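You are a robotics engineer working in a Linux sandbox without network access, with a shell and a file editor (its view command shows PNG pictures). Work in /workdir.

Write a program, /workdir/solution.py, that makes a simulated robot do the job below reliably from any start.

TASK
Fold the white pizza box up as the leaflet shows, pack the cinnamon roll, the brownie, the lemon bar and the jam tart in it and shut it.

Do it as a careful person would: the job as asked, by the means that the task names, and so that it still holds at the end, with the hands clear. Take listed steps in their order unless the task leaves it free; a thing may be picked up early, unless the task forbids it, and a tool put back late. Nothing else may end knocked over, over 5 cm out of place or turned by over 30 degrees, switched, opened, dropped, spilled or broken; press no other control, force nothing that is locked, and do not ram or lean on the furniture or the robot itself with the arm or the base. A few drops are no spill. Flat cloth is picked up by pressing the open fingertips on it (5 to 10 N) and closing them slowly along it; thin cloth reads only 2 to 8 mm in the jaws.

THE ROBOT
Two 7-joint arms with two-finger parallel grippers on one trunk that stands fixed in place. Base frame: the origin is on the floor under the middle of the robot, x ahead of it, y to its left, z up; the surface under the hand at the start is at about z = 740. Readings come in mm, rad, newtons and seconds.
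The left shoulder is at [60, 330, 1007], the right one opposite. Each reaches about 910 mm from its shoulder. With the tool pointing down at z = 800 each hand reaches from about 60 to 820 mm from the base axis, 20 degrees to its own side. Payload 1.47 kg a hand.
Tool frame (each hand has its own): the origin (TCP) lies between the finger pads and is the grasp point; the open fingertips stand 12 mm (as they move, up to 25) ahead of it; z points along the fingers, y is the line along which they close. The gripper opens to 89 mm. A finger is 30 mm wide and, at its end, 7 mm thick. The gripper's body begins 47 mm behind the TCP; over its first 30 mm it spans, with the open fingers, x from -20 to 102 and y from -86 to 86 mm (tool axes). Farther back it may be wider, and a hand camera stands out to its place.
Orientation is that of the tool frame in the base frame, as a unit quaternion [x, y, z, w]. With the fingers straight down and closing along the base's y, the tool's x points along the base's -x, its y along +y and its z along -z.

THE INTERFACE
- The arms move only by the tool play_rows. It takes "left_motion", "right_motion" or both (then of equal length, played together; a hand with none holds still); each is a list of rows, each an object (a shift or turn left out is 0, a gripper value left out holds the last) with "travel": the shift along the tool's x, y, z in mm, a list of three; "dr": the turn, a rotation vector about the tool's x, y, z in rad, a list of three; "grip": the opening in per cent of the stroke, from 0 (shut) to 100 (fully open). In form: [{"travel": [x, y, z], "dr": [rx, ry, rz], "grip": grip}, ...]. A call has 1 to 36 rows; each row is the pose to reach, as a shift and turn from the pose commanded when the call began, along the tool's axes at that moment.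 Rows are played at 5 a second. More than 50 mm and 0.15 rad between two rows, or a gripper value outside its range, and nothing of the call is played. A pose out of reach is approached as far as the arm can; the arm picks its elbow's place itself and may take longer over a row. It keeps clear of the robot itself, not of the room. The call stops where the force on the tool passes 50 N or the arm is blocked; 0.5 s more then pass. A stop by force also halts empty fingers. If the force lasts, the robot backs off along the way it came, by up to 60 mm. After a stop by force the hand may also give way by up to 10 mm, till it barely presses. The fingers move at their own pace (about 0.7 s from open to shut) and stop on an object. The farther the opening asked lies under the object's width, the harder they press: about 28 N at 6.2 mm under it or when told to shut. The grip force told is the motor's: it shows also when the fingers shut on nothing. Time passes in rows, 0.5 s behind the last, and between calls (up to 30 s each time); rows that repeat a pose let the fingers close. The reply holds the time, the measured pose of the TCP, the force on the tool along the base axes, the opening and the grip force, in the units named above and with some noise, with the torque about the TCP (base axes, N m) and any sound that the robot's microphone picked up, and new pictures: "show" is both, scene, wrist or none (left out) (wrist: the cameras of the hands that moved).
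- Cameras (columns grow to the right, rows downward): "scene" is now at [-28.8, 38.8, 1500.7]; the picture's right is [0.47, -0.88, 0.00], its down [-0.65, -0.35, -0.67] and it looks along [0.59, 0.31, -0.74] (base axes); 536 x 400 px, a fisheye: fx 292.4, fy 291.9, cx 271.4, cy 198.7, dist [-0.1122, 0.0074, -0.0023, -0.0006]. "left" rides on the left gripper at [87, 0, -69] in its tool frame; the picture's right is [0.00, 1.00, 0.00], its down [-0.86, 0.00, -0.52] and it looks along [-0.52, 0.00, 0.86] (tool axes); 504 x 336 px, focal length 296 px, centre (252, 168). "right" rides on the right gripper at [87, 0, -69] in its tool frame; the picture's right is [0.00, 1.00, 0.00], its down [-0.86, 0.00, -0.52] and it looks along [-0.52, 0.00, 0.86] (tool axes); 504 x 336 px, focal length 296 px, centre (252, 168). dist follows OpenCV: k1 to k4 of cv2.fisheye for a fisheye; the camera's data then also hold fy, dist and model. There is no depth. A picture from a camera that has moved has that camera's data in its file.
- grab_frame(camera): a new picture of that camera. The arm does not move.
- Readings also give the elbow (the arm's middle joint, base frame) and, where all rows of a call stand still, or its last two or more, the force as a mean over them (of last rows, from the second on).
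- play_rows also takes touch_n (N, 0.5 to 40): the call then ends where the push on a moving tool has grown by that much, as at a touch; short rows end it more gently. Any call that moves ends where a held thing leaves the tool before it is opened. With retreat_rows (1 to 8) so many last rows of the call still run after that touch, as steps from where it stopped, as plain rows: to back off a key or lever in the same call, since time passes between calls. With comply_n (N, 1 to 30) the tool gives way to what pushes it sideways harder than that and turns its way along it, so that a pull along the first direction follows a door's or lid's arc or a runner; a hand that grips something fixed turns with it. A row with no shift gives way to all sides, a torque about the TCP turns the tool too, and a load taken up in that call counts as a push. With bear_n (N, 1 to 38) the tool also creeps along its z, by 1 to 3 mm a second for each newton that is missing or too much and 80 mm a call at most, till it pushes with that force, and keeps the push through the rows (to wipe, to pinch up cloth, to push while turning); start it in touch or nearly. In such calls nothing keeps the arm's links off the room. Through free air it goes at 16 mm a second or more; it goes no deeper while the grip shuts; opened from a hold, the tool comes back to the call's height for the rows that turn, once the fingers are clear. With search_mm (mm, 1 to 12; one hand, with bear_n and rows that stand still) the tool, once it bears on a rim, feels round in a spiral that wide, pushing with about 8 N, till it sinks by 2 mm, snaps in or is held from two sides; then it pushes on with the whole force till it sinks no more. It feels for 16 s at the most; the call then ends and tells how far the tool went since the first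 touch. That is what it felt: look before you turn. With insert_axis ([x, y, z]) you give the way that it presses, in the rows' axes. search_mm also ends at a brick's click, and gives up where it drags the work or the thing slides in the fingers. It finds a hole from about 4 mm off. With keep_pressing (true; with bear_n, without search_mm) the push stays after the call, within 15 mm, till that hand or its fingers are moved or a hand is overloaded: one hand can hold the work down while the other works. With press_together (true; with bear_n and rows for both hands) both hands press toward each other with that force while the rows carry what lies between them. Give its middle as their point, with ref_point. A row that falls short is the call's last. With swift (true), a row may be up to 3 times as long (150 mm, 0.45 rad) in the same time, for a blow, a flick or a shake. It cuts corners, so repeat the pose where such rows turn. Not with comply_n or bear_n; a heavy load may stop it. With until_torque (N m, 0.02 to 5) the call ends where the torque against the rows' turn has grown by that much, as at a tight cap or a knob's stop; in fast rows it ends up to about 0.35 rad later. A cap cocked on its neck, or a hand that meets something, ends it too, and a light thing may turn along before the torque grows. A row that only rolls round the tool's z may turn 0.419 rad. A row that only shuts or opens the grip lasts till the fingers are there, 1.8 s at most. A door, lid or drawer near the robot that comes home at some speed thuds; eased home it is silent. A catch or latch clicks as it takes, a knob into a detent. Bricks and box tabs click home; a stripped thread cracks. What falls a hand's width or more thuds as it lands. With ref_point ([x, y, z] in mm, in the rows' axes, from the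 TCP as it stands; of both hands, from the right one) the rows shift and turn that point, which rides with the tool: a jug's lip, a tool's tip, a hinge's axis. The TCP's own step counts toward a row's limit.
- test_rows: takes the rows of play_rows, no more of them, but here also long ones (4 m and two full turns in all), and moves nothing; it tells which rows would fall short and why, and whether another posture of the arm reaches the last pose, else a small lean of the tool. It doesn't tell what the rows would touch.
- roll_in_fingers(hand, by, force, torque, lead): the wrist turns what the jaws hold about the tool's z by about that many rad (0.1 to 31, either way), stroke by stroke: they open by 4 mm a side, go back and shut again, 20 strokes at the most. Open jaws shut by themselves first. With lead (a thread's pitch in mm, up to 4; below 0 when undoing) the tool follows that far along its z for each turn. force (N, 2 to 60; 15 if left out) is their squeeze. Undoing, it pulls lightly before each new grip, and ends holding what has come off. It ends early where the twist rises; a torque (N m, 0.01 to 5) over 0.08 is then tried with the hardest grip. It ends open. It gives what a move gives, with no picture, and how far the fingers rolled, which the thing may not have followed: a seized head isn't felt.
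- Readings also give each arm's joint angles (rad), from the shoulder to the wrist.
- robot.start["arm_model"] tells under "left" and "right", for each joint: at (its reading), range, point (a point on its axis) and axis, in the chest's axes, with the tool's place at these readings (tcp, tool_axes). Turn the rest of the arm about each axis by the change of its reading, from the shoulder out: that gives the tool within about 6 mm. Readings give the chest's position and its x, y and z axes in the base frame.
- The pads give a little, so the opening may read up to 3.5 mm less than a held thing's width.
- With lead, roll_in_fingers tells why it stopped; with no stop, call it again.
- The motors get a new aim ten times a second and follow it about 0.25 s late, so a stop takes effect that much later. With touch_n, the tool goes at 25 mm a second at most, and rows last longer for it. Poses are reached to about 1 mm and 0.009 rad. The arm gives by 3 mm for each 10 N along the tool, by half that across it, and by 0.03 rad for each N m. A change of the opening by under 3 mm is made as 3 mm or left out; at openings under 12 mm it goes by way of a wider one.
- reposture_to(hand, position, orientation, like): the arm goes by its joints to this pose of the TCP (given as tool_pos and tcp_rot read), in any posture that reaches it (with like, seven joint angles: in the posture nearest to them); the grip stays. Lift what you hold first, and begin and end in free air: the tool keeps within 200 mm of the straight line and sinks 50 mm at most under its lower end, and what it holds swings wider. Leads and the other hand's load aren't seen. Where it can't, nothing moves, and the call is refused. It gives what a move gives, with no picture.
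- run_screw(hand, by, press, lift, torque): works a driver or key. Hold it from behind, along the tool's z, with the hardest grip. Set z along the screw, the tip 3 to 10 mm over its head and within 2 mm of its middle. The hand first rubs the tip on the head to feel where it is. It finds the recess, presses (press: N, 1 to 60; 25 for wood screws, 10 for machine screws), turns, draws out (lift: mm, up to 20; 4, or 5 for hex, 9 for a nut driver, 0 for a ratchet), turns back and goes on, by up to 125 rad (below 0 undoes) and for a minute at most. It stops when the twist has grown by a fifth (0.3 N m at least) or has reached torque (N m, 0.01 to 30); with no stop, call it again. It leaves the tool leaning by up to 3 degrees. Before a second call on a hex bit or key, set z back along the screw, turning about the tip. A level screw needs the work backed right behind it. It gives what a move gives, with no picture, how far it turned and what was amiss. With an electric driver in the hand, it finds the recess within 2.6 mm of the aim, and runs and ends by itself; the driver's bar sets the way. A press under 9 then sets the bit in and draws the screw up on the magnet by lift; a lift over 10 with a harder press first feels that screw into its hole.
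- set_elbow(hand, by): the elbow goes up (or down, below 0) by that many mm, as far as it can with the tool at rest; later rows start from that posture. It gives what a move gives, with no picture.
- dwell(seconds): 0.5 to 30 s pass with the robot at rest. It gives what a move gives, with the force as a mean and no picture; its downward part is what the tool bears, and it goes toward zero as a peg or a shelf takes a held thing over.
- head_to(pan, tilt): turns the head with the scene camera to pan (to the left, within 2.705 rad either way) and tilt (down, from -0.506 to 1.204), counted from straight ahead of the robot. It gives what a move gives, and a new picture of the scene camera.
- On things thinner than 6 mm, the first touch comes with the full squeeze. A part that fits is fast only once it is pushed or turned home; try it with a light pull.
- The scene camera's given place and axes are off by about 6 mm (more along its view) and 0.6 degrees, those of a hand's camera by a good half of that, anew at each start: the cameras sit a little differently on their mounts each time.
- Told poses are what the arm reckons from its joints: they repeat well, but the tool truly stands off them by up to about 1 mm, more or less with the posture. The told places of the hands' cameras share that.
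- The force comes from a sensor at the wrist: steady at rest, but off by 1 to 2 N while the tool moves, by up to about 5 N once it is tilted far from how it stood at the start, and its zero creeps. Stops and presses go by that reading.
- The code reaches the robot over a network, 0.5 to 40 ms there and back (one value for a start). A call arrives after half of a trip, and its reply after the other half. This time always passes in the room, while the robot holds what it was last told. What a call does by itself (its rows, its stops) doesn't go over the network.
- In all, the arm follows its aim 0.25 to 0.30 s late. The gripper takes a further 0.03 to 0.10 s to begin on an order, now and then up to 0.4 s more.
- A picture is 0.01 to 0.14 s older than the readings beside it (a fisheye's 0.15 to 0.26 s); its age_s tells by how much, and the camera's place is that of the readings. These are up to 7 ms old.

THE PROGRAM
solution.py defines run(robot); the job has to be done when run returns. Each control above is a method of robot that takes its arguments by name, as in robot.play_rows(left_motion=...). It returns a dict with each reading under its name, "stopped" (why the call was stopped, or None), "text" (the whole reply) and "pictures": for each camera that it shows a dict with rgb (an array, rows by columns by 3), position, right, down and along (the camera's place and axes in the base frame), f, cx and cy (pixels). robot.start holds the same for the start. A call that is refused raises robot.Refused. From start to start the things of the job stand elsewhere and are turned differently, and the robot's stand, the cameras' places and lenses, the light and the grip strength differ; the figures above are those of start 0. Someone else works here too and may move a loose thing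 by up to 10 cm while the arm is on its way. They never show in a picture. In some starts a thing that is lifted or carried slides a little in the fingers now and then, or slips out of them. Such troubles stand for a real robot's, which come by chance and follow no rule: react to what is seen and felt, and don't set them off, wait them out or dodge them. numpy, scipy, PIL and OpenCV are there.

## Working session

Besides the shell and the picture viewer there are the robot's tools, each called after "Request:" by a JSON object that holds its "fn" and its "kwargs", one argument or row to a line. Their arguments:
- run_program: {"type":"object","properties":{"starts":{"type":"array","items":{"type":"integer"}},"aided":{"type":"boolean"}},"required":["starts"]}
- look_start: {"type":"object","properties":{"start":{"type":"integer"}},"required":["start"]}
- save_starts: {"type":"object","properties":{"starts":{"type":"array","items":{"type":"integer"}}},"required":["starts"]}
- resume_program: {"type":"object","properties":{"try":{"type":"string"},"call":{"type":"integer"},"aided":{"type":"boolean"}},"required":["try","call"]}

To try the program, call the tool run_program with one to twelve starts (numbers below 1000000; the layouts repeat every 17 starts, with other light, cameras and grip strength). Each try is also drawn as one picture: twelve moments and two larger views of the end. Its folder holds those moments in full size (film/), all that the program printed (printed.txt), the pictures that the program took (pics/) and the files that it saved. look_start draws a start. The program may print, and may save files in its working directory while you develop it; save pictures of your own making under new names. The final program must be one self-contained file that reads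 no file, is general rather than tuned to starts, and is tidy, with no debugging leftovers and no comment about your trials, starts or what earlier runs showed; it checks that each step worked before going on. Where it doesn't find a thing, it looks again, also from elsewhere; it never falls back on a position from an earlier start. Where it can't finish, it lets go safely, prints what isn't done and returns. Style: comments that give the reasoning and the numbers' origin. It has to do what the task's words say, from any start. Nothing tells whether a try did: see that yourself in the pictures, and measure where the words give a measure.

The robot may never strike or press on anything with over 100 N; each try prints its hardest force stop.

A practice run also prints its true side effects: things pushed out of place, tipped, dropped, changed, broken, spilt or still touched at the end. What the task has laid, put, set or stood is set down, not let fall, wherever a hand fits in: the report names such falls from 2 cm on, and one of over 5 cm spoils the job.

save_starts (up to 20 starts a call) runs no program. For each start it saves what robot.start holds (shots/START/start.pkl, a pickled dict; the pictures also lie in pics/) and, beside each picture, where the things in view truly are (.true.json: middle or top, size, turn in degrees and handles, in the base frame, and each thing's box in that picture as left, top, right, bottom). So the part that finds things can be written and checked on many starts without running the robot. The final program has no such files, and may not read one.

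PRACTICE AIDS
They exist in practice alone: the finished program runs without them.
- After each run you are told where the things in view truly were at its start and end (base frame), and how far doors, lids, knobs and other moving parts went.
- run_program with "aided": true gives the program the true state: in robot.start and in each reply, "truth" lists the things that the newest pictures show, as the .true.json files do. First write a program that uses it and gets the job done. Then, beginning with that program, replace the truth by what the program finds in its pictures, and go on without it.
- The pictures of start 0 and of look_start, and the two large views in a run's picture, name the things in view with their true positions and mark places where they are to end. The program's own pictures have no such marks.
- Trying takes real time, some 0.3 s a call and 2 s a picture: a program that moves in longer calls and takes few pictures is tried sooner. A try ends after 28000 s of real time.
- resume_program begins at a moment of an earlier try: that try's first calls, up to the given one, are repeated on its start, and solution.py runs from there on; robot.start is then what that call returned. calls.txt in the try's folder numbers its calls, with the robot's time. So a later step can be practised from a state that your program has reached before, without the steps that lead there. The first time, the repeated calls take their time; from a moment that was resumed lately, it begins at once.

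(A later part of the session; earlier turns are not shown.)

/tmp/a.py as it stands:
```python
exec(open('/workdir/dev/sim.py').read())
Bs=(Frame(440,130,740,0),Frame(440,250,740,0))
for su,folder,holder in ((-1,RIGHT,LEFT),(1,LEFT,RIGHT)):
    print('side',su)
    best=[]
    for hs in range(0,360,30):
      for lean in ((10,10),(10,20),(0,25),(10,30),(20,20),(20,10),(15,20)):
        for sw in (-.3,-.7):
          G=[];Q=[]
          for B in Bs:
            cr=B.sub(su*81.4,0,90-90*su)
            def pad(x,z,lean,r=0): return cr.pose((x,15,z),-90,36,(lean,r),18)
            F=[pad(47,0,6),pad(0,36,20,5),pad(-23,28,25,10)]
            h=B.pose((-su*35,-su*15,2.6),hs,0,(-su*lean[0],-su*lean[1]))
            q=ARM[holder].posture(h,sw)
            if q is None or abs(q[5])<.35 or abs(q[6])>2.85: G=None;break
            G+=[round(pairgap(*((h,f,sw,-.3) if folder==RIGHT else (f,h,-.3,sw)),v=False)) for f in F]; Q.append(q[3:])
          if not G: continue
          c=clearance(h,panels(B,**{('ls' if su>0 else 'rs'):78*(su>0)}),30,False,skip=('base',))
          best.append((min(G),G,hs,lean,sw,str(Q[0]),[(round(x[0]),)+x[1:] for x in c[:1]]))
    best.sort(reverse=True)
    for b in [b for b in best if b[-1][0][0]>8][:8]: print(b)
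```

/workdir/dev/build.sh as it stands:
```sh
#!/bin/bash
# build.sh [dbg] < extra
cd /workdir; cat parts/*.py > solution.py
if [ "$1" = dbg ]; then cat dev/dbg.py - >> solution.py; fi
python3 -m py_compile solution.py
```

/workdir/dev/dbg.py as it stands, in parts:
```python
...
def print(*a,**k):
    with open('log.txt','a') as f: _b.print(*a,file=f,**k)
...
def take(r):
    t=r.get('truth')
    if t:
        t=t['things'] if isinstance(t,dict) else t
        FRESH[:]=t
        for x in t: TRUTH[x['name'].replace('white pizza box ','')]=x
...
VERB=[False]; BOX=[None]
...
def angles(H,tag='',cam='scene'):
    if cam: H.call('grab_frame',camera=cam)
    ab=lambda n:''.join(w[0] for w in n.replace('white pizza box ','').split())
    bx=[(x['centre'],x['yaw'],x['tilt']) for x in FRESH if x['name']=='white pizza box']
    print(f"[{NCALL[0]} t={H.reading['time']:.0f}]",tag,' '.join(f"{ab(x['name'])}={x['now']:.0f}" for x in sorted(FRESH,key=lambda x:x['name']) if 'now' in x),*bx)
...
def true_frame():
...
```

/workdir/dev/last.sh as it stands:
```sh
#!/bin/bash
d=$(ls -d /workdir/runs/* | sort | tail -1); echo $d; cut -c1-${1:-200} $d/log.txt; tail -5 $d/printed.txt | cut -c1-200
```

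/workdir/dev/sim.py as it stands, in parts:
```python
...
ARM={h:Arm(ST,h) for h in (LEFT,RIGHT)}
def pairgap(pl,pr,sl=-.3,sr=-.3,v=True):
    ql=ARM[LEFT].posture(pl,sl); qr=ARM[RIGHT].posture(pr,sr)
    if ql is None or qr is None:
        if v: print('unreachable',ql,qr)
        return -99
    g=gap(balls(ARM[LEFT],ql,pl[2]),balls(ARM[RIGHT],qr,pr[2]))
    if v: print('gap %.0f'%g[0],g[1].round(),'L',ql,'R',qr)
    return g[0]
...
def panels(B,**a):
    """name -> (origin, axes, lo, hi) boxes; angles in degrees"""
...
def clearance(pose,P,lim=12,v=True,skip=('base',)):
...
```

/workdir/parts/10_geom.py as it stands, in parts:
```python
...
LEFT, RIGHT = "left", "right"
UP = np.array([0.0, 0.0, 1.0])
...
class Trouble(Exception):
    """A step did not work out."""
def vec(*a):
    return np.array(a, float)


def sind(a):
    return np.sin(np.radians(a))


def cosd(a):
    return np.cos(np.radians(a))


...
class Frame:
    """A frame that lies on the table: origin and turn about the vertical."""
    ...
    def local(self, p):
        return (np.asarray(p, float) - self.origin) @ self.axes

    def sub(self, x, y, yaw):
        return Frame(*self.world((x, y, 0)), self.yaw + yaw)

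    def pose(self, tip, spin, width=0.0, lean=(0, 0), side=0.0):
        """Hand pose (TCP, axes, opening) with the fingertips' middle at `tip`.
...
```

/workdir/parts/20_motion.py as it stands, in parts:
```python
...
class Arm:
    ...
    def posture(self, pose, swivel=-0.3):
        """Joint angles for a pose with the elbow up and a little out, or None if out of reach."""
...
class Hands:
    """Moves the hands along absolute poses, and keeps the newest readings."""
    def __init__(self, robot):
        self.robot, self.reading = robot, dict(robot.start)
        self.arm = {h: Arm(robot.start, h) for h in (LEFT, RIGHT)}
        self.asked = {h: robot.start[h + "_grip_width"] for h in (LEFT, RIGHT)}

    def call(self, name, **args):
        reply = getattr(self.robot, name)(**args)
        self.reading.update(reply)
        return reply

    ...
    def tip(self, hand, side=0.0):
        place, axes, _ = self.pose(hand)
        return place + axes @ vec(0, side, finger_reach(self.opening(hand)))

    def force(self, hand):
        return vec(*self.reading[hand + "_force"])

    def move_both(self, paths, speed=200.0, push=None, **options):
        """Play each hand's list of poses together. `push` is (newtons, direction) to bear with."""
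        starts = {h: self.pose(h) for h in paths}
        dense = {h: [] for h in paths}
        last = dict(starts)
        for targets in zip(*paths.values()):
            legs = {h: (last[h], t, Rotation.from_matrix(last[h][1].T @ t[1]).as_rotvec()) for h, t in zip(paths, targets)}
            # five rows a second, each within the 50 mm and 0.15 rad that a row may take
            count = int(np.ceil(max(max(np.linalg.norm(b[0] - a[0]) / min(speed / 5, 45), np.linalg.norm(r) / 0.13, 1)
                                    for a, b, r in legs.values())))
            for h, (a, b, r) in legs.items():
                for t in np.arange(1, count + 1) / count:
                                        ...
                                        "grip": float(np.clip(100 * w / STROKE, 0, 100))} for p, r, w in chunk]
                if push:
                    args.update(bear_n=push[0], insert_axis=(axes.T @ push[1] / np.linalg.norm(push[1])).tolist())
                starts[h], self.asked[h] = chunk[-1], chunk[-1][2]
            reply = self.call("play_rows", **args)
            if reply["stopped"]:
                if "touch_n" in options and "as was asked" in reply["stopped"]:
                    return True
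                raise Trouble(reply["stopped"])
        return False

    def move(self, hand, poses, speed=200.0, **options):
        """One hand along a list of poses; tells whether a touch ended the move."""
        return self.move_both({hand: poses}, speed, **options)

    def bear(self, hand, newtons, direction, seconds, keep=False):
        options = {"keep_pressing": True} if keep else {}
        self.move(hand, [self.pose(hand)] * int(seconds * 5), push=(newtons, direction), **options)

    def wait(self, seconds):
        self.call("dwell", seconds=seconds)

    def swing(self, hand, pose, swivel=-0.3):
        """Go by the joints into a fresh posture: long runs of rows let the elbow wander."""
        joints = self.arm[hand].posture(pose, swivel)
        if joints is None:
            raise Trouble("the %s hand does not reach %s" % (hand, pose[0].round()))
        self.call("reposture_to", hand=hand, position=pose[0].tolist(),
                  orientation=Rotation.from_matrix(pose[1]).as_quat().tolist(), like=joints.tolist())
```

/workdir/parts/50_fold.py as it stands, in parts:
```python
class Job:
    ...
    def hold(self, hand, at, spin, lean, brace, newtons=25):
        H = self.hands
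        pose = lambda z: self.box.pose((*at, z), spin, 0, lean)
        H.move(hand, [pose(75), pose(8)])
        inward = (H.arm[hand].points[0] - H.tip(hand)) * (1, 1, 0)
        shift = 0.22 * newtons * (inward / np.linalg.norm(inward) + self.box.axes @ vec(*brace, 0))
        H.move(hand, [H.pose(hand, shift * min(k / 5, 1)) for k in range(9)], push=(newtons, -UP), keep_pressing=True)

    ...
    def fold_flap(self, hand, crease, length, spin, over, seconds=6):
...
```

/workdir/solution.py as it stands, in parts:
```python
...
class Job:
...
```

```bash
cd /workdir; sed -i 's/if b\[-1\]\[0\]\[0\]>8/if not b[-1] or b[-1][0][0]>8/' /tmp/a.py; python3 /tmp/a.py
```

```text
side -1
(56, [90, 63, 56, 85, 63, 56], 210, (20, 20), -0.3, '[2.  0.7 1.  0.3]', [(20, 'cam', 'rbe')])
(56, [81, 62, 56, 79, 62, 56], 210, (10, 30), -0.3, '[ 2.2  0.9  0.9 -0. ]', [(19, 'cam', 'rbe')])
(56, [73, 62, 56, 67, 62, 56], 210, (10, 30), -0.7, '[ 2.2  1.1  1.  -0.1]', [(19, 'cam', 'rbe')])
(55, [92, 71, 55, 85, 71, 55], 180, (20, 20), -0.3, '[ 2.   0.7  1.  -0.2]', [(25, 'k-', 'table')])
(55, [88, 68, 55, 85, 68, 55], 240, (20, 20), -0.3, '[2.  0.7 1.  0.8]', [(19, 'cam', 'rbe')])
(55, [83, 62, 55, 79, 62, 55], 240, (10, 30), -0.3, '[2.2 0.9 0.9 0.5]', [(11, 'cam', 'l')])
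(55, [73, 62, 55, 67, 62, 55], 240, (10, 30), -0.7, '[2.2 1.1 1.  0.4]', [(11, 'cam', 'l')])
(54, [84, 67, 54, 79, 67, 54], 180, (10, 30), -0.3, '[ 2.2  0.9  0.9 -0.5]', [(21, 'k-', 'table')])
side 1
(52, [52, 54, 52, 52, 54, 52], 180, (10, 30), -0.7, '[ 2.1  1.7  0.4 -0.5]', [(12, 'body', 'lfe')])
(38, [57, 42, 38, 46, 42, 38], 0, (10, 10), -0.7, '[ 2.1  0.8  0.4 -2.8]', [(17, 'body', 'ls')])
(32, [32, 41, 38, 32, 41, 38], 180, (0, 25), -0.3, '[ 2.1  1.1  0.4 -0.1]', [(24, 'body', 'lfe')])
(32, [32, 41, 38, 32, 41, 38], 180, (0, 25), -0.7, '[ 2.1  1.3  0.6 -0.2]', [(24, 'body', 'lfe')])
(22, [38, 22, 23, 38, 22, 23], 210, (10, 30), -0.7, '[ 2.1  1.7  0.4 -1.1]', [(13, 'body', 'ls')])
(19, [28, 20, 19, 28, 21, 19], 180, (10, 10), -0.7, '[2.1 0.8 0.4 0.4]', [(17, 'body', 'ls')])
(4, [13, 7, 4, 13, 7, 4], 210, (0, 25), -0.3, '[ 2.1  1.1  0.4 -0.6]', [(27, 'k+', 'table')])
(4, [13, 6, 4, 13, 6, 4], 210, (0, 25), -0.7, '[ 2.1  1.3  0.6 -0.7]', [(27, 'k+', 'table')])
```

```bash
cd /workdir; sed -i 's/abs(q\[5\])<.35/abs(q[5])<.15/; s/for su,folder,holder in ((-1,RIGHT,LEFT),(1,LEFT,RIGHT))/for su,folder,holder in ((1,LEFT,RIGHT),)/' /tmp/a.py; python3 /tmp/a.py
dev/build.sh dbg <<'E'
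def run(robot):
    take(robot.start); J=Job(robot); H=J.hands
    def loc(cam='scene'):
        angles(H,cam=cam); J.box=BOX[0]=true_frame() or J.box; return J.box
    B=J.box=BOX[0]=Frame(433,136,740,2)
    VERB[0]=True
    cr=B.sub(-81.4,0,180).sub(0,10,0)
    H.swing(RIGHT,cr.pose((55,60,120),-90,36,(6,0)))
    H.swing(LEFT,B.pose((35,15,90),190,0,(20,20))); J.hold(LEFT,(35,15),190,(20,20),(-1,0))
    B=loc(); cr=B.sub(-81.4,0,180).sub(0,10,0)
    J.fold_flap(RIGHT,cr,47.5,-90,131); 
    H.move(LEFT,[H.pose(LEFT,(0,0,90))]); B=loc()
    cr=B.sub(81.4,0,0).sub(0,10,0)
    H.swing(LEFT,cr.pose((55,60,120),270,36,(6,0)))
    H.swing(RIGHT,B.pose((-30,-15,100),-180,0,(-10,-30)),-.7); J.hold(RIGHT,(-30,-15),-180,(-10,-30),(1,0))
    B=loc(); cr=B.sub(81.4,0,0).sub(0,10,0)
    J.fold_flap(LEFT,cr,47.5,270,131); 
    H.move(RIGHT,[H.pose(RIGHT,(0,0,90))]); B=loc()
E
```

```text
side 1
(52, [52, 54, 52, 52, 54, 52], 180, (10, 30), -0.3, '[ 2.1  1.7  0.2 -0.6]', [(12, 'body', 'lfe')])
(52, [52, 54, 52, 52, 54, 52], 180, (10, 30), -0.7, '[ 2.1  1.7  0.4 -0.5]', [(12, 'body', 'lfe')])
(49, [81, 54, 49, 81, 54, 49], 30, (15, 20), -0.7, '[2.1 1.4 0.2 2.5]', [(9, 'k+', 'ls')])
(38, [57, 42, 38, 46, 42, 38], 0, (10, 10), -0.3, '[ 2.1  0.3  0.3 -2.4]', [(17, 'body', 'ls')])
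(38, [57, 42, 38, 46, 42, 38], 0, (10, 10), -0.7, '[ 2.1  0.8  0.4 -2.8]', [(17, 'body', 'ls')])
(37, [39, 37, 37, 39, 37, 37], 180, (10, 20), -0.3, '[2.2 1.  0.2 0.1]', [(14, 'body', 'lfe')])
(37, [39, 37, 37, 39, 37, 37], 180, (10, 20), -0.7, '[ 2.1  1.3  0.3 -0.1]', [(14, 'body', 'lfe')])
(32, [32, 41, 38, 32, 41, 38], 180, (0, 25), -0.3, '[ 2.1  1.1  0.4 -0.1]', [(24, 'body', 'lfe')])
```

Request:
{"fn": "resume_program", "kwargs": {
  "try": "runs/014_start2",
  "call": 7,
  "aided": true
}}

```text
start 2: the program ran to its end; ended at 75 s after 32 calls; force stops 0; side effects: none; picture: runs/017_start2/film.png
truly, at the start (base frame, mm): white pizza box middle [435.0, 121.0, 741.0], turned 8.0 degrees; cinnamon roll middle [687.0, -223.0, 758.0], turned -152.0 degrees; white pizza box inside top [434.0, 122.0, 743.0], turned 8.0 degrees; brownie middle [582.0, -182.0, 755.0], turned -147.0 degrees; lemon bar middle [646.0, -148.0, 755.0], turned -156.0 degrees; jam tart middle [623.0, -257.0, 754.0], turned -152.0 degrees; white pizza box front wall middle [450.0, 12.0, 741.0], turned to -0.0 degrees (shut 90.0, open 0.0); white pizza box right side middle [539.0, 135.0, 741.0], turned to 0.0 degrees (shut 90.0, open 0.0); white pizza box wall top middle [453.0, -15.0, 741.0], turned to -0.0 degrees (shut 90.0, open 0.0); white pizza box right front ear middle [554.0, 24.0, 741.0], turned to -0.0 degrees (shut 90.0, open 0.0); white pizza box left side middle [330.0, 106.0, 741.0], turned to 0.0 degrees (shut 90.0, open 0.0); white pizza box inner wall middle [457.0, -41.0, 741.0], turned to 0.0 degrees (shut 90.0, open 0.0); white pizza box left front ear middle [346.0, -5.0, 741.0], turned to -0.0 degrees (shut 90.0, open 0.0); white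 pizza box back wall middle [420.0, 230.0, 741.0], turned to -0.0 degrees (shut 90.0, open 0.0); white pizza box right back ear middle [524.0, 244.0, 741.0], turned to 0.0 degrees (shut 90.0, open 0.0); white pizza box left back ear middle [316.0, 215.0, 741.0], turned to 0.0 degrees (shut 90.0, open 0.0)
truly, at the end (base frame, mm): white pizza box middle [430.0, 136.0, 742.0], turned 3.0 degrees; white pizza box inside top [430.0, 137.0, 743.0], turned 3.0 degrees; white pizza box left side middle [343.0, 132.0, 765.0], turned to 76.9 degrees (shut 90.0, open 0.0); white pizza box right side middle [535.0, 141.0, 743.0], turned to 4.5 degrees (shut 90.0, open 0.0); white pizza box left front ear middle [349.0, 19.0, 764.0], turned to 0.0 degrees (shut 90.0, open 0.0); white pizza box front wall middle [435.0, 26.0, 742.0], turned to 0.0 degrees (shut 90.0, open 0.0); white pizza box right back ear middle [530.0, 250.0, 743.0], turned to 0.0 degrees (shut 90.0, open 0.0); white pizza box left back ear middle [338.0, 241.0, 764.0], turned to 0.0 degrees (shut 90.0, open 0.0); white pizza box inner wall middle [438.0, -28.0, 742.0], turned to -0.0 degrees (shut 90.0, open 0.0); white pizza box back wall middle [425.0, 246.0, 742.0], turned to 0.0 degrees (shut 90.0, open 0.0); leaflet middle [720.0, 259.0, 873.0], turned -77.0 degrees; white pizza box right lid wing middle [515.0, 358.0, 742.0], turned to 0.0 degrees (shut 90.0, open 0.0); white pizza box lid middle [420.0, 351.0, 742.0], turned to -0.0 degrees (shut 90.0, open 0.0); white pizza box left lid wing middle [325.0, 349.0, 742.0], turned to 0.0 degrees (shut 90.0, open 0.0); white pizza box lid flap middle [415.0, 451.0, 741.0], turned to 0.0 degrees (shut 90.0, open 0.0); baking tin middle [634.0, -203.0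, 744.0], turned -152.0 degrees
truly, parts that move: white pizza box front wall turns from 90 (shut) to 0 (open) degrees: -0 at the start, -0 to -0 on the way, 0 at the end; white pizza box right side turns from 90 (shut) to 0 (open) degrees: 0 at the start, 0 to 4.5 on the way, 4.5 at the end; white pizza box wall top turns from 90 (shut) to 0 (open) degrees: -0 at the start, -0 to -0 on the way, 0 at the end; white pizza box right front ear turns from 90 (shut) to 0 (open) degrees: -0 at the start, -0 to -0 on the way, 0 at the end; white pizza box left side turns from 90 (shut) to 0 (open) degrees: 0 at the start, 0 to 132.2 on the way, 76.9 at the end; white pizza box inner wall turns from 90 (shut) to 0 (open) degrees: 0 at the start, 0 to 0 on the way, -0 at the end; white pizza box left front ear turns from 90 (shut) to 0 (open) degrees: -0 at the start, -0 to -0 on the way, 0 at the end; white pizza box back wall turns from 90 (shut) to 0 (open) degrees: -0 at the start, -0 to -0 on the way, 0 at the end
```

```bash
cd /workdir; dev/last.sh 170
```

```text
/workdir/runs/017_start2
     1 run:311 t=22 gap 98 r tip [-136.6  -69.9  120.1] F [-0.1  0.  -0.2] w 0.0 q [ 1.3  0.  -0.3  2.3 -0.1  0.8  2.7] 
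     2 run:312 t=24 gap 133 l tip [35.2 14.8 90.3] F [ 0.   0.2 -0.2] w 0.0 q [ 0.4  0.3 -0.2  2.   0.5  1.2  0.1] 
     3 hold:203 t=25 gap 93 l tip [35.  15.5  9.1] F [-1.   0.7  4. ] w 0.0 
     4 hold:206 t=27 gap 98 l tip [35.  15.8  8.1] F [ 5.5 -1.5 24. ] w 0.0 
[4 t=27]  bw=0 fw=0 iw=-0 lbe=0 lfe=0 llw=0 ls=0 l=-0 lf=-0 rlw=0 rs=0 wt=0 ([434.0, 136.0, 741.0], 3.0, 0)
     5 lift_edge:214 t=29 gap 93 l tip [33.9 15.9  8.1] F [ 5.5 -1.6 23.8] w 0.0 r tip [-117.8  -10.2    3.9] F [-0.1  0.2  0.1] w 35.5 
     6 lift_edge:215 t=30 gap 88 l tip [33.8 15.9  8.1] F [ 5.1 -1.4 24.4] w 0.0 r tip [-113.4   -9.7    3.9] F [-1.5 -0.   2.3] w 36.0 
     7 lift_edge:216 t=32 gap 85 l tip [33.8 16.   8.1] F [ 5.4 -1.5 24. ] w 0.0 r tip [-109.6   -9.8    3.6] F [-7.5 -2.7  7.4] w 37.2 
     8 lift_edge:218 t=34 gap 91 l tip [34.  16.   8.1] F [ 5.8 -1.3 23.9] w 0.0 r tip [-105.8  -10.5   27.6] F [-8.4  0.3 -2. ] w 37.2 
[8 t=34] lifted bw=0 fw=0 iw=-0 lbe=0 lfe=0 llw=0 ls=23 l=-0 lf=0 rlw=0 rs=0 wt=0 ([435.0, 136.0, 741.0], 3.0, 0)
     9 fold_flap:229 t=37 gap 41 l tip [34.8 16.5  8.1] F [ 4.7  0.1 25.1] w 0.0 r tip [-38.4  -9.6  38. ] F [-4.5  0.5  0.6] w 36.8 
     10 fold_flap:230 t=43 gap 41 l tip [34.8 16.5  8.1] F [ 4.7 -0.  25. ] w 0.0 r tip [-38.   -9.8  37.9] F [-4.1  0.4  0.2] w 36.8 
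[10 t=43] held bw=0 fw=0 iw=-0 lbe=0 lfe=0 llw=0 ls=132 l=-0 lf=0 rlw=0 rs=0 wt=0 ([435.0, 136.0, 741.0], 3.0, 0)
     11 fold_flap:232 t=45 gap 50 l tip [34.7 16.6  8.1] F [ 4.5  0.1 25.1] w 0.0 r tip [-81.9 -10.3 100.9] F [ 0.3 -0.2  0.3] w 36.0 
     12 run:315 t=46 gap 55 l tip [25.8 17.2 83.6] F [-0.1  0.1 -0.3] w 0.0 
[12 t=46]  bw=0 fw=0 iw=-0 lbe=0 lfe=0 llw=0 ls=77 l=-0 rbe=0 rfe=0 rlw=0 rs=0 wt=0 ([430.0, 137.0, 742.0], 3.0, 0)
     13 run:317 t=49 gap 80 l tip [136.8  69.7 120.6] F [ 0.   0.1 -0.1] w 0.0 q [ 0.5  0.3 -0.3  1.8  0.1  1.1  1.7] 
     14 run:318 t=53 gap 109 r tip [-30.2 -15.1 100.2] F [ 0.1 -0.3 -0.1] w 36.0 q [ 1.5  0.3 -0.6  2.2  1.2  0.3 -0.1] 
     15 hold:203 t=54 gap 134 r tip [-29.1 -14.5   8.9] F [ 0.7 -0.   1.5] w 0.0 
     16 hold:206 t=56 gap 135 r tip [-29.3 -14.6   7.1] F [-6.7 -1.6 24.3] w 0.0 
[16 t=56]  bw=0 fw=0 iw=-0 lbe=0 lfe=0 llw=0 ls=77 l=-0 lf=0 rbe=0 rlw=0 rs=0 wt=0 ([430.0, 138.0, 741.0], 3.0, 0)
     17 lift_edge:214 t=58 gap 50 l tip [117.8  10.4   3. ] F [ 0.1 -0.  -0.4] w 35.5 r tip [-29.5 -14.8   7.1] F [-7.  -1.7 24.9] w 0.0 
     18 lift_edge:215 t=60 gap 48 l tip [113.3  10.4   2.3] F [0.8 0.8 1.4] w 36.0 r tip [-29.4 -14.8   7.1] F [-6.3 -1.4 24. ] w 0.0 
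     19 lift_edge:216 t=61 gap 44 l tip [109.4  10.2   2.4] F [ 8.3 -0.1  0.4] w 37.2 r tip [-29.4 -14.7   7.1] F [-6.7 -1.6 24.3] w 0.0 
     20 lift_edge:218 t=63 gap 54 l tip [100.7   9.5  28. ] F [ 0.6 -0.1 -0.5] w 35.5 r tip [-29.5 -14.6   7.1] F [-6.6 -1.5 24.3] w 0.0 
[20 t=63] lifted bw=0 fw=0 iw=-0 lbe=0 lfe=0 llw=0 ls=77 l=-0 lf=0 rbe=0 rlw=0 rs=4 wt=0 ([430.0, 138.0, 741.0], 3.0, 0)
     21 fold_flap:229 t=66 gap 26 l tip [42.4 10.5 35.7] F [ 0.3  0.4 -0.3] w 35.5 r tip [-29.3 -14.6   7.1] F [-6.7 -1.3 24.3] w 0.0 
     22 fold_flap:230 t=72 gap 26 r tip [-29.1 -14.7   7.1] F [-6.1 -1.1 24. ] w 0.0 
[22 t=72] held bw=0 fw=0 iw=-0 lbe=0 lfe=0 llw=0 ls=77 l=-0 lf=0 rbe=0 rlw=0 rs=4 wt=0 ([430.0, 138.0, 741.0], 3.0, 0)
     23 fold_flap:232 t=74 gap 49 l tip [83.   9.6 99.8] F [ 0.2 -0.   0. ] w 35.5 r tip [-29.1 -14.7   7.1] F [-6.5 -1.5 24.1] w 0.0 
     24 run:321 t=76 gap 33 r tip [-29.4 -17.7  82.9] F [-0.  -0.2  0.2] w 0.0 
[24 t=76]  bw=0 fw=0 iw=-0 lbe=0 lfe=0 llw=0 ls=77 l=-0 lf=0 rbe=0 rlw=0 rs=4 wt=0 ([430.0, 136.0, 742.0], 3.0, 0)
```

```bash
cd /workdir; python3 - <<'E'
s=open('parts/20_motion.py').read()
s=s.replace('''        self.asked = {h: robot.start[h + "_grip_width"] for h in (LEFT, RIGHT)}
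''','''        self.asked = {h: robot.start[h + "_grip_width"] for h in (LEFT, RIGHT)}
        self.aim = {}  # the pose last commanded, where known: under load the hand stands some mm off it
''')
s=s.replace('''        starts = {h: self.pose(h) for h in paths}
''','''        starts = {h: self.aim[h] if h in self.aim and np.linalg.norm(self.force(h)) > 1.5 else self.pose(h) for h in paths}
        self.aim = {}
''')
s=s.replace('''                raise Trouble(reply["stopped"])
        return False
''','''                raise Trouble(reply["stopped"])
        self.aim = {} if push else starts
        return False
''')
s=s.replace('''        self.call("reposture_to", hand''','''        self.aim = {}
        self.call("reposture_to", hand''')
open('parts/20_motion.py','w').write(s)
E
cat > parts/50_fold.py <<'E'


class Job:
    def __init__(self, robot):
        self.hands = Hands(robot)
        self.box = None
        self.braced = {}

    def hold(self, hand, at, spin, lean, brace=(0, 0), newtons=25):
        H = self.hands
        pose = lambda z: self.box.pose((*at, z), spin, 0, lean)
        H.move(hand, [pose(75), pose(5 + 0.15 * np.hypot(*lean))])
        inward = (H.arm[hand].points[0] - H.tip(hand)) * (1, 1, 0)
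        shift = self.braced[hand] = 0.22 * newtons * (inward / np.linalg.norm(inward) + self.box.axes @ vec(*brace, 0))
        H.move(hand, [H.pose(hand, shift * min(k / 5, 1)) for k in range(9)], push=(newtons, -UP), keep_pressing=True)

    def let_go(self, hand):
        H = self.hands
        back = -self.braced.pop(hand)
        H.move(hand, [H.pose(hand, back * 0.5 + 5 * UP), H.pose(hand, back + 12 * UP), H.pose(hand, back + 100 * UP)])

    def lift_edge(self, hand, crease, length, spin, push=12.0):
        """crease: frame on the crease, x pointing out along the flap"""
        H = self.hands
        out = crease.axes[:, 0]
        side = 18 * np.sign(-sind(spin))
        pad = lambda x, z, lean, y=0, roll=0: crease.pose((x, y, z), spin, 36, (lean, roll), side)
        H.move(hand, [pad(length + 8, 25, 6), pad(length + 7, 2, 6)], 150)
        H.move(hand, [pad(length + 7, 1, 6)] * 3 + [pad(length + 2, 1, 6)], 15, push=(2, -UP))
        reach = (H.tip(hand) - H.arm[hand].points[0]) * (1, 1, 0)
        H.bear(hand, push, -out - UP * (0.1 + 0.2 * out @ reach / np.linalg.norm(reach)), 0.8)
        x, _, z = crease.local(H.tip(hand, side))
        H.move(hand, [pad(x + length * (cosd(a) - 1), z + length * sind(a), 6) for a in (3, 7, 12, 17, 22, 26)], 25, push=(push, -out))
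        angles(H,'lifted')
        H.move(hand, [H.pose(hand, out * 25)], 80)
        angles(H,'set')
        return pad

    def fold_flap(self, hand, crease, length, spin, over, seconds=6):
        H = self.hands
        pad = self.lift_edge(hand, crease, length, spin)
        r = length * 0.76
        at = lambda a, r, roll=0: pad(r * cosd(a) + 1.3 * sind(a), 1.3 + r * sind(a) - 1.3 * cosd(a), 20, 0, roll)
        way = [pad(length + 6, 3, 20), pad(length - 3, 3, 20), at(15, length - 6), at(30, length - 8), at(45, r + 2)]
        way += [at(a, r, (a - 65) / 7) for a in np.linspace(65, over, 5)]
        H.move(hand, way, 50)
        H.wait(seconds)
        angles(H,'held')
        H.move(hand, [at(90, r, 10), pad(10, length + 12, 15, 0, 10), pad(30, length + 50, 6, 20, 5)], 100)
E
dev/build.sh dbg <<'E'
def run(robot):
    take(robot.start); J=Job(robot); H=J.hands
    def loc(cam='scene'):
        angles(H,cam=cam); J.box=BOX[0]=true_frame() or J.box; return J.box
    B=J.box=BOX[0]=Frame(433,136,740,2)
    VERB[0]=True
    cr=B.sub(-81.4,0,180).sub(0,10,0)
    H.swing(RIGHT,cr.pose((55,60,120),-90,36,(6,0)))
    H.swing(LEFT,B.pose((35,15,90),190,0,(20,20))); J.hold(LEFT,(35,15),190,(20,20),(-1,0))
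    B=loc(); cr=B.sub(-81.4,0,180).sub(0,10,0)
    J.fold_flap(RIGHT,cr,47.5,-90,132); 
    J.let_go(LEFT); B=loc()
    cr=B.sub(81.4,0,0).sub(0,10,0)
    H.swing(LEFT,cr.pose((55,60,120),270,36,(6,0)))
    H.swing(RIGHT,B.pose((-30,-15,100),-180,0,(-10,-30)),-.7); J.hold(RIGHT,(-30,-15),-180,(-10,-30),(1,0))
    B=loc(); cr=B.sub(81.4,0,0).sub(0,10,0)
    J.fold_flap(LEFT,cr,47.5,270,132); 
    J.let_go(RIGHT); B=loc()
E
```

```text
(no output)
```

Request:
{"fn": "resume_program", "kwargs": {
  "try": "runs/014_start2",
  "call": 7,
  "aided": true
}}

```text
start 2: the program ran to its end; ended at 82 s after 36 calls; force stops 0; side effects: none; picture: runs/018_start2/film.png
truly, at the start (base frame, mm): white pizza box middle [435.0, 121.0, 741.0], turned 8.0 degrees; cinnamon roll middle [687.0, -223.0, 758.0], turned -152.0 degrees; white pizza box inside top [434.0, 122.0, 743.0], turned 8.0 degrees; brownie middle [582.0, -182.0, 755.0], turned -147.0 degrees; lemon bar middle [646.0, -148.0, 755.0], turned -156.0 degrees; jam tart middle [623.0, -257.0, 754.0], turned -152.0 degrees; white pizza box front wall middle [450.0, 12.0, 741.0], turned to -0.0 degrees (shut 90.0, open 0.0); white pizza box right side middle [539.0, 135.0, 741.0], turned to 0.0 degrees (shut 90.0, open 0.0); white pizza box wall top middle [453.0, -15.0, 741.0], turned to -0.0 degrees (shut 90.0, open 0.0); white pizza box right front ear middle [554.0, 24.0, 741.0], turned to -0.0 degrees (shut 90.0, open 0.0); white pizza box left side middle [330.0, 106.0, 741.0], turned to 0.0 degrees (shut 90.0, open 0.0); white pizza box inner wall middle [457.0, -41.0, 741.0], turned to 0.0 degrees (shut 90.0, open 0.0); white pizza box left front ear middle [346.0, -5.0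, 741.0], turned to -0.0 degrees (shut 90.0, open 0.0); white pizza box back wall middle [420.0, 230.0, 741.0], turned to -0.0 degrees (shut 90.0, open 0.0); white pizza box right back ear middle [524.0, 244.0, 741.0], turned to 0.0 degrees (shut 90.0, open 0.0); white pizza box left back ear middle [316.0, 215.0, 741.0], turned to 0.0 degrees (shut 90.0, open 0.0)
truly, at the end (base frame, mm): white pizza box middle [434.0, 137.0, 742.0], turned 2.0 degrees; white pizza box inside top [434.0, 138.0, 743.0], turned 2.0 degrees; white pizza box left side middle [347.0, 133.0, 764.0], turned to 76.1 degrees (shut 90.0, open 0.0); white pizza box right side middle [522.0, 140.0, 764.0], turned to 74.6 degrees (shut 90.0, open 0.0); white pizza box right back ear middle [517.0, 250.0, 764.0], turned to 0.0 degrees (shut 90.0, open 0.0); white pizza box left front ear middle [352.0, 21.0, 764.0], turned to 0.0 degrees (shut 90.0, open 0.0); white pizza box front wall middle [439.0, 26.0, 742.0], turned to 0.0 degrees (shut 90.0, open 0.0); white pizza box left back ear middle [343.0, 243.0, 764.0], turned to 0.0 degrees (shut 90.0, open 0.0); white pizza box back wall middle [430.0, 247.0, 741.0], turned to -0.0 degrees (shut 90.0, open 0.0); white pizza box inner wall middle [441.0, -27.0, 742.0], turned to -0.0 degrees (shut 90.0, open 0.0); leaflet middle [720.0, 259.0, 873.0], turned -77.0 degrees; white pizza box right lid wing middle [520.0, 359.0, 742.0], turned to 0.0 degrees (shut 90.0, open 0.0); white pizza box lid middle [425.0, 352.0, 741.0], turned to 0.0 degrees (shut 90.0, open 0.0); white pizza box left lid wing middle [330.0, 351.0, 742.0], turned to 0.0 degrees (shut 90.0, open 0.0); white pizza box lid flap middle [421.0, 452.0, 741.0], turned to 0.0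 degrees (shut 90.0, open 0.0)
truly, parts that move: white pizza box front wall turns from 90 (shut) to 0 (open) degrees: -0 at the start, -0 to -0 on the way, 0 at the end; white pizza box right side turns from 90 (shut) to 0 (open) degrees: 0 at the start, 0 to 128.6 on the way, 74.6 at the end; white pizza box wall top turns from 90 (shut) to 0 (open) degrees: -0 at the start, -0 to -0 on the way, 0 at the end; white pizza box right front ear turns from 90 (shut) to 0 (open) degrees: -0 at the start, -0 to -0 on the way, -0 at the end; white pizza box left side turns from 90 (shut) to 0 (open) degrees: 0 at the start, 0 to 130.8 on the way, 76.1 at the end; white pizza box inner wall turns from 90 (shut) to 0 (open) degrees: 0 at the start, 0 to 0 on the way, -0 at the end; white pizza box left front ear turns from 90 (shut) to 0 (open) degrees: -0 at the start, -0 to -0 on the way, 0 at the end; white pizza box back wall turns from 90 (shut) to 0 (open) degrees: -0 at the start, -0 to -0 on the way, -0 at the end
```

```bash
cd /workdir; dev/last.sh 150
```

```text
/workdir/runs/018_start2
     1 run:324 t=22 gap 98 r tip [-136.6  -69.9  120.1] F [-0.1  0.  -0.2] w 0.0 q [ 1.3  0.  -0.3  2.3 -0.1  0.8  2.7] 
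     2 run:325 t=24 gap 133 l tip [35.2 14.8 90.3] F [ 0.   0.2 -0.2] w 0.0 q [ 0.4  0.3 -0.2  2.   0.5  1.2  0.1] 
     3 hold:208 t=25 gap 93 l tip [35.5 15.7  9.5] F [-0.3  0.5  2.5] w 0.0 
     4 hold:211 t=27 gap 97 l tip [35.4 16.1  8.1] F [ 4.2 -1.2 26.1] w 0.0 
[4 t=27]  bw=0 fw=0 iw=-0 lbe=0 lfe=0 llw=0 ls=0 l=-0 lf=-0 rlw=0 rs=0 wt=0 ([434.0, 136.0, 741.0], 3.0, 0)
     5 lift_edge:224 t=29 gap 94 l tip [34.6 16.1  8.1] F [ 3.8 -1.4 26.1] w 0.0 r tip [-117.5  -10.4    3.9] F [0.1 0.3 0. ] w 35.5 
     6 lift_edge:225 t=30 gap 90 l tip [34.5 16.2  8.1] F [ 4.  -1.2 26.2] w 0.0 r tip [-113.9   -9.5    3.7] F [-1.5 -0.4  2.5] w 36.0 
     7 lift_edge:227 t=32 gap 84 l tip [34.5 16.2  8.1] F [ 4.4 -1.2 25.7] w 0.0 r tip [-109.4   -9.7    3.4] F [-10.1  -3.3   6.4] w 37.6 
     8 lift_edge:229 t=34 gap 78 l tip [34.6 16.3  8.1] F [ 4.5 -1.1 25.6] w 0.0 r tip [-105.9   -9.9   20.1] F [-11.3  -0.4  -1.3] w 37.6 
[8 t=34] lifted bw=0 fw=0 iw=-0 lbe=0 lfe=0 llw=0 ls=20 l=-0 lf=-0 rlw=0 rs=0 wt=0 ([434.0, 136.0, 741.0], 3.0, 0)
     9 lift_edge:231 t=34 gap 92 l tip [34.7 16.2  8.1] F [ 4.3 -1.2 25.7] w 0.0 r tip [-121.5  -10.1   23.5] F [ 0.3 -0.5 -0.3] w 35.5 
[9 t=34] set bw=0 fw=0 iw=-0 lbe=0 lfe=0 llw=0 ls=4 l=-0 lf=-0 rlw=0 rs=0 wt=0 ([434.0, 136.0, 741.0], 3.0, 0)
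     10 fold_flap:242 t=39 gap 50 l tip [35.5 16.7  7.9] F [ 5.5 -0.6 25.4] w 0.0 r tip [-42.6  -9.   38.1] F [-2.9 -0.1  3.9] w 36.0 
     11 fold_flap:243 t=45 gap 50 l tip [35.4 16.8  7.9] F [ 5.2 -0.5 25.5] w 0.0 r tip [-42.3  -9.1  37.7] F [-2.3  0.2  3.1] w 36.0 
[11 t=45] held bw=0 fw=0 iw=-0 lbe=0 lfe=0 llw=0 ls=131 l=-0 lf=0 rlw=0 rs=0 wt=0 ([435.0, 137.0, 741.0], 2.0, 0)
     12 fold_flap:245 t=48 gap 92 l tip [35.3 16.8  7.9] F [ 4.9 -0.4 25.8] w 0.0 r tip [-93.6 -29.8  98.9] F [-0.2 -0.1 -0.1] w 35.5 
     13 let_go:216 t=50 gap 90 l tip [37.9 15.4 92.9] F [0.  0.5 0. ] w 0.0 
[13 t=50]  bw=-0 fw=0 iw=-0 lbe=0 lfe=0 llw=0 ls=76 l=0 lf=0 rbe=0 rlw=0 rs=0 wt=0 ([434.0, 137.0, 742.0], 3.0, 0)
     14 run:330 t=52 gap 116 l tip [136.4  70.3 120.3] F [-0.1  0.1 -0.1] w 0.0 q [ 0.5  0.4 -0.3  1.8  0.1  1.1  1.7] 
     15 run:331 t=56 gap 108 r tip [-29.6 -14.6  99. ] F [-0.1 -0.2 -0.3] w 35.5 q [ 1.5  0.3 -0.6  2.2  1.2  0.4 -0.1] 
     16 hold:208 t=58 gap 135 r tip [-30.2 -14.7  10.8] F [-0.  -0.2 -0.1] w 0.0 
     17 hold:211 t=60 gap 136 r tip [-29.5 -14.6   6.8] F [-7.5 -2.8 24.9] w 0.0 
[17 t=60]  bw=0 fw=0 iw=-0 lbe=0 lfe=0 llw=0 ls=76 l=-0 lf=0 rbe=0 rlw=0 rs=0 wt=0 ([435.0, 137.0, 741.0], 3.0, 0)
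     18 lift_edge:224 t=62 gap 50 l tip [118.7   8.9   4.1] F [ 0.   0.3 -0.2] w 35.5 r tip [-29.6 -14.7   6.8] F [-7.4 -2.8 25.2] w 0.0 
     19 lift_edge:225 t=63 gap 49 l tip [114.1  11.2   2.4] F [ 1.8 -0.2  2.5] w 36.0 r tip [-29.6 -14.6   6.8] F [-7.3 -2.7 24.8] w 0.0 
     20 lift_edge:227 t=65 gap 46 l tip [109.5  11.4   2.1] F [ 8.8 -0.1  1.8] w 37.2 r tip [-29.6 -14.6   6.8] F [-7.5 -2.8 25.1] w 0.0 
     21 lift_edge:229 t=67 gap 45 l tip [105.   11.7  21.2] F [10.1  0.7 -1.4] w 37.6 r tip [-29.7 -14.6   6.8] F [-7.4 -2.8 25. ] w 0.0 
[21 t=67] lifted bw=0 fw=0 iw=-0 lbe=0 lfe=0 llw=0 ls=76 l=-0 lf=0 rbe=0 rlw=0 rs=24 wt=0 ([435.0, 137.0, 741.0], 3.0, 0)
     22 lift_edge:231 t=68 gap 55 l tip [124.3   9.6  19.1] F [-0.1  0.2 -0.2] w 35.5 r tip [-29.6 -14.6   6.8] F [-7.3 -2.9 25.2] w 0.0 
[22 t=68] set bw=0 fw=0 iw=-0 lbe=0 lfe=0 llw=0 ls=76 l=-0 lf=0 rbe=0 rlw=0 rs=6 wt=0 ([435.0, 137.0, 741.0], 3.0, 0)
     23 fold_flap:242 t=72 gap 44 l tip [43.6 10.2 38.9] F [ 3.  -0.   3.3] w 36.0 r tip [-29.5 -14.5   6.8] F [-7.  -2.5 24.9] w 0.0 
     24 fold_flap:243 t=78 gap 43 l tip [43.1 10.2 38.3] F [2.5 0.1 2.7] w 36.0 r tip [-29.4 -14.5   6.8] F [-6.9 -2.2 24.6] w 0.0 
[24 t=78] held bw=0 fw=0 iw=-0 lbe=0 lfe=0 llw=0 ls=76 l=-0 lf=0 rlw=0 rs=129 wt=0 ([435.0, 137.0, 741.0], 3.0, 0)
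     25 fold_flap:245 t=80 gap 72 l tip [92.8 29.9 99.8] F [ 0.   0.1 -0.3] w 35.5 r tip [-29.3 -14.4   6.8] F [-6.3 -2.1 24.8] w 0.0 
     26 let_go:216 t=82 gap 58 r tip [-32.2 -13.   91.8] F [-0.1  0.  -0.1] w 0.0 
[26 t=82]  bw=-0 fw=0 iw=-0 lbe=0 lfe=0 llw=0 ls=76 l=0 lf=0 rbe=0 rlw=0 rs=75 wt=0 ([434.0, 137.0, 742.0], 2.0, 0)
```

```bash
cd /workdir; cat > /tmp/a.py <<'E'
exec(open('/workdir/dev/sim.py').read())
Bs=(Frame(440,130,740,0),Frame(440,250,740,0))
for sv,folder,holder in ((1,LEFT,RIGHT),(-1,RIGHT,LEFT)):
    best=[]
    for fs in (0,180):
     for hs in (0,180):
      for lean in (0,10,20):
       for fl in (0,10):
          G=[];Q=[]
          for B in Bs:
            h=B.pose((0,-sv*55,2.6),hs+(0 if hs else 15*(1 if holder==LEFT else -1)),0,(0,-sv*lean))
            q=ARM[holder].posture(h)
            F=[B.pose((su*(87-42),sv*(83.3-18),22),fs+(0 if fs else 15*(1 if folder==LEFT else -1)),0,(0,sv*fl)) for su in (-1,1)]
            G+=[round(pairgap(*((h,f) if folder==RIGHT else (f,h)),v=False)) for f in F]; Q.append(q); Q.append(ARM[folder].posture(F[1]))
          c=clearance(h,panels(B,ls=76,rs=76,lbe=80*(sv<0),rbe=80*(sv<0)),30,False,skip=('base',))
          best.append((min(G),G,fs,hs,lean,fl,str(Q[2]),str(Q[3]),[(round(x[0]),)+x[1:] for x in c[:1]]))
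    best.sort(reverse=True); print(sv)
    for b in best[:14]: print(*b)
E
python3 /tmp/a.py
```

```text
1
65 [65, 65, 65, 65] 180 180 20 10 [ 1.1  0.7 -0.3  1.7  0.8  0.6  0.3] [ 0.3  0.2 -0.3  2.4  0.4  0.6 -0.4] [(17, 'f+', 'fw')]
61 [70, 61, 70, 61] 180 0 20 10 [ 1.1  0.7 -0.3  1.7  0.8  0.6 -2.6] [ 0.3  0.2 -0.3  2.4  0.4  0.6 -0.4] [(13, 'f-', 'fw')]
53 [53, 53, 53, 53] 0 0 20 0 [ 1.1  0.7 -0.3  1.7  0.8  0.6 -2.6] [ 0.3  0.2 -0.3  2.4  0.1  0.5 -2.9] [(13, 'f-', 'fw')]
52 [52, 52, 52, 52] 180 180 20 0 [ 1.1  0.7 -0.3  1.7  0.8  0.6  0.3] [ 0.3  0.2 -0.3  2.4  0.1  0.5 -0. ] [(17, 'f+', 'fw')]
50 [50, 50, 51, 50] 180 180 10 10 [ 1.1  0.8 -0.3  1.6  0.5  0.7  0.6] [ 0.3  0.2 -0.3  2.4  0.4  0.6 -0.4] [(18, 'f+', 'fw')]
49 [55, 49, 55, 49] 180 0 20 0 [ 1.1  0.7 -0.3  1.7  0.8  0.6 -2.6] [ 0.3  0.2 -0.3  2.4  0.1  0.5 -0. ] [(13, 'f-', 'fw')]
49 [54, 49, 54, 49] 180 0 10 10 [ 1.1  0.8 -0.3  1.6  0.5  0.7 -2.3] [ 0.3  0.2 -0.3  2.4  0.4  0.6 -0.4] [(15, 'f-', 'fw')]
49 [49, 55, 49, 55] 0 180 20 0 [ 1.1  0.7 -0.3  1.7  0.8  0.6  0.3] [ 0.3  0.2 -0.3  2.4  0.1  0.5 -2.9] [(17, 'f+', 'fw')]
37 [37, 37, 37, 37] 0 0 10 0 [ 1.1  0.8 -0.3  1.6  0.5  0.7 -2.3] [ 0.3  0.2 -0.3  2.4  0.1  0.5 -2.9] [(15, 'f-', 'fw')]
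35 [35, 35, 36, 35] 180 180 10 0 [ 1.1  0.8 -0.3  1.6  0.5  0.7  0.6] [ 0.3  0.2 -0.3  2.4  0.1  0.5 -0. ] [(18, 'f+', 'fw')]
34 [39, 34, 39, 34] 180 0 10 0 [ 1.1  0.8 -0.3  1.6  0.5  0.7 -2.3] [ 0.3  0.2 -0.3  2.4  0.1  0.5 -0. ] [(15, 'f-', 'fw')]
34 [34, 39, 34, 39] 0 180 10 0 [ 1.1  0.8 -0.3  1.6  0.5  0.7  0.6] [ 0.3  0.2 -0.3  2.4  0.1  0.5 -2.9] [(18, 'f+', 'fw')]
17 [37, 32, 37, 17] 180 0 0 10 [ 1.2  0.9 -0.3  1.4  0.3  0.9 -2.1] [ 0.3  0.2 -0.3  2.4  0.4  0.6 -0.4] [(16, 'f-', 'fw')]
17 [34, 34, 34, 17] 180 180 0 10 [ 1.2  0.9 -0.3  1.4  0.3  0.9  0.8] [ 0.3  0.2 -0.3  2.4  0.4  0.6 -0.4] [(20, 'f+', 'fw')]
-1
67 [67, 67, 67, 67] 0 0 20 10 [ 0.2  0.2 -0.3  2.5  0.7  0.6  2.7] [ 1.1  0.8 -0.3  1.5  0.4  0.8 -2.3] [(8, 'body', 'lbe')]
65 [65, 65, 65, 65] 180 180 20 10 [ 0.2  0.2 -0.3  2.5  0.7  0.6 -0.7] [ 1.1  0.8 -0.3  1.5  0.4  0.8  0.6] [(13, 'body', 'lbe')]
61 [70, 61, 70, 61] 180 0 20 10 [ 0.2  0.2 -0.3  2.5  0.7  0.6  2.7] [ 1.1  0.8 -0.3  1.5  0.4  0.8  0.6] [(8, 'body', 'lbe')]
61 [61, 71, 61, 71] 0 180 20 10 [ 0.2  0.2 -0.3  2.5  0.7  0.6 -0.7] [ 1.1  0.8 -0.3  1.5  0.4  0.8 -2.3] [(13, 'body', 'lbe')]
51 [51, 51, 51, 51] 180 180 10 10 [ 0.3  0.1 -0.3  2.6  0.5  0.5 -0.4] [ 1.1  0.8 -0.3  1.5  0.4  0.8  0.6] [(15, 'body', 'lbe')]
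50 [50, 53, 50, 53] 0 0 10 10 [ 0.8  0.2 -0.8  2.5  0.7  0.5  2.9] [ 1.1  0.8 -0.3  1.5  0.4  0.8 -2.3] [(10, 'body', 'lbe')]
49 [55, 49, 49, 49] 180 0 20 0 [ 0.2  0.2 -0.3  2.5  0.7  0.6  2.7] [ 1.1  0.9 -0.3  1.2  0.3  1.   0.7] [(8, 'body', 'lbe')]
49 [54, 49, 50, 49] 180 0 10 10 [ 0.8  0.2 -0.8  2.5  0.7  0.5  2.9] [ 1.1  0.8 -0.3  1.5  0.4  0.8  0.6] [(10, 'body', 'lbe')]
49 [53, 53, 49, 53] 0 0 20 0 [ 0.2  0.2 -0.3  2.5  0.7  0.6  2.7] [ 1.1  0.9 -0.3  1.2  0.3  1.  -2.1] [(8, 'body', 'lbe')]
49 [52, 52, 49, 52] 180 180 20 0 [ 0.2  0.2 -0.3  2.5  0.7  0.6 -0.7] [ 1.1  0.9 -0.3  1.2  0.3  1.   0.7] [(13, 'body', 'lbe')]
49 [49, 55, 49, 55] 0 180 20 0 [ 0.2  0.2 -0.3  2.5  0.7  0.6 -0.7] [ 1.1  0.9 -0.3  1.2  0.3  1.  -2.1] [(13, 'body', 'lbe')]
48 [48, 55, 48, 55] 0 180 10 10 [ 0.3  0.1 -0.3  2.6  0.5  0.5 -0.4] [ 1.1  0.8 -0.3  1.5  0.4  0.8 -2.3] [(15, 'body', 'lbe')]
35 [35, 36, 35, 36] 0 0 0 10 [ 0.4  0.1 -0.3  2.6  0.1  0.4 -2.9] [ 1.1  0.8 -0.3  1.5  0.4  0.8 -2.3] [(15, 'k+', 'lbe')]
34 [34, 34, 34, 34] 180 180 0 10 [ 0.4  0.1 -0.3  2.6  0.1  0.4 -0. ] [ 1.1  0.8 -0.3  1.5  0.4  0.8  0.6] [(19, 'body', 'lbe')]
```

```bash
cd /workdir; cat > /tmp/a.py <<'E'
exec(open('/workdir/dev/sim.py').read())
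for B in (Frame(440,130,740,0),Frame(440,250,740,0)):
  for v,lean in ((45,12),(55,12),(40,16),(50,16),(35,20),(60,8)):
    h=B.pose((0,v,3),180,0,(0,lean))
    F=[B.pose((0,-86.6+14,z),180,36,(0,-fl)) for z,fl in ((60,0),(40,0),(40,8))]+[B.pose((0,-83,14),180,10)]
    print(v,lean,[round(pairgap(h,f,v=False)) for f in F],end=' ')
    clearance(h,panels(B,ls=76,rs=76,lbe=80,rbe=80),20)
E
python3 /tmp/a.py
```

```text
45 12 [17, 14, 25, 32]     body/lbe=13 body/rbe=13
55 12 [27, 24, 35, 42]     body/rbe=15 body/lbe=15 f-/bw=18
40 16 [20, 16, 27, 32]     body/lbe=12 body/rbe=12
50 16 [30, 26, 37, 42]     body/lbe=13 body/rbe=13 k-/lbe=20 k-/rbe=20
35 20 [22, 18, 29, 32]     body/lbe=11 body/rbe=11 cam/rbe=19
60 8 [24, 21, 32, 41]     f-/bw=14 body/lbe=16 body/rbe=16
45 12 [17, 14, 25, 32]     body/lbe=13 body/rbe=13
55 12 [28, 24, 35, 42]     body/lbe=15 body/rbe=15 f-/bw=18
40 16 [20, 16, 27, 32]     body/lbe=12 body/rbe=12
50 16 [30, 26, 37, 42]     body/lbe=13 body/rbe=13 k-/lbe=20 k-/rbe=20
35 20 [22, 18, 29, 32]     body/lbe=11 body/rbe=11 cam/rbe=19
60 8 [24, 21, 32, 41]     f-/bw=14 body/lbe=16 body/rbe=16
```

```bash
cd /workdir; cat >> parts/50_fold.py <<'E'

    def fold_ear(self, hand, su, sv, seconds=1.5):
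        H = self.hands
        at = lambda a, b, z=22: self.box.pose((su * (87 - a), sv * (83.3 + b), z), 180, 0, (0, sv * 12))
        H.move(hand, [at(-32, 52, 80), at(-32, 52)])
        H.move(hand, [at(-12, 50), at(9, 42), at(22, 26), at(34, 10), at(39, -8), at(36, -20)], 70)
        H.wait(seconds)
        angles(H,'held')
        H.move(hand, [at(45, -5), at(45, 5, 85)], 150)

    def front_wall(self, hand):
        H = self.hands
        crease = self.box.sub(0, -86.6, -90)
        pad = self.lift_edge(hand, crease, 97.4, -90, 7)
        at = lambda a, r: pad(r * cosd(a), r * sind(a), 12)
        H.move(hand, [pad(104, 3, 12), pad(95, 3, 12), at(12, 92), at(25, 88), at(45, 84), at(70, 80), at(90, 78), at(100, 76)], 80)
        angles(H,'up')
        H.move(hand, [at(70, 80), at(45, 90), pad(135, 60, 8)], 150)
        angles(H,'sprung')

    def roll_over(self, hand):
        H = self.hands
        crease = self.box.sub(0, -86.6, -90)
        inner = lambda s, z, w=40, lean=8: crease.pose((-s, 0, z), -90, w, (lean, 0), -w / 2)
        H.move(hand, [inner(-98, 55), inner(-60, 58), inner(-14, 74), inner(11, 78), inner(25, 66)], 80)
        angles(H,'60','right')
        H.move(hand, [inner(32, 51, 40, 4)], 40)
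        angles(H,'90','right')
        H.move(hand, [inner(34, 33, 37, 0)], 30)
        angles(H,'120','right')
        H.move(hand, [inner(23, 21, 25, 0)], 30)
        angles(H,'150','right')
        H.move(hand, [inner(12, 16, 14, 0), inner(7.5, 14, 8, 0), inner(7.5, 14, 8, 0)], 30)
        angles(H,'180','right')
        H.move(hand, [inner(16, 14, 26, 0), inner(16, 80, 26, 0)], 100)
E
dev/build.sh dbg <<'E'
def run(robot):
    take(robot.start); J=Job(robot); H=J.hands
    def loc(cam='scene'):
        angles(H,cam=cam); J.box=BOX[0]=true_frame() or J.box; return J.box
    B=J.box=BOX[0]=Frame(434,137,740,2.4)
    VERB[0]=True
    H.swing(LEFT,B.pose((119,135,100),180,0,(0,12)))
    H.swing(RIGHT,B.pose((0,-50,100),180,0,(0,-15)))
    J.hold(RIGHT,(0,-50),180,(0,-15))
    for su in (1,-1): J.fold_ear(LEFT,su,1)
    J.let_go(RIGHT)
    H.move_both({RIGHT:[B.pose((-119,-135,100),180,0,(0,-12))],LEFT:[B.pose((0,55,100),180,0,(0,15))]})
    B=loc()
    J.hold(LEFT,(0,55),180,(0,15),(0,-1))
    for su in (-1,1): J.fold_ear(RIGHT,su,-1)
    H.move(RIGHT,[B.pose((0,-180,90),180,36,(0,-6))])
    B=loc()
    J.front_wall(RIGHT)
    J.roll_over(RIGHT)
    J.let_go(LEFT); loc()
E
```

```text
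(no output)
```

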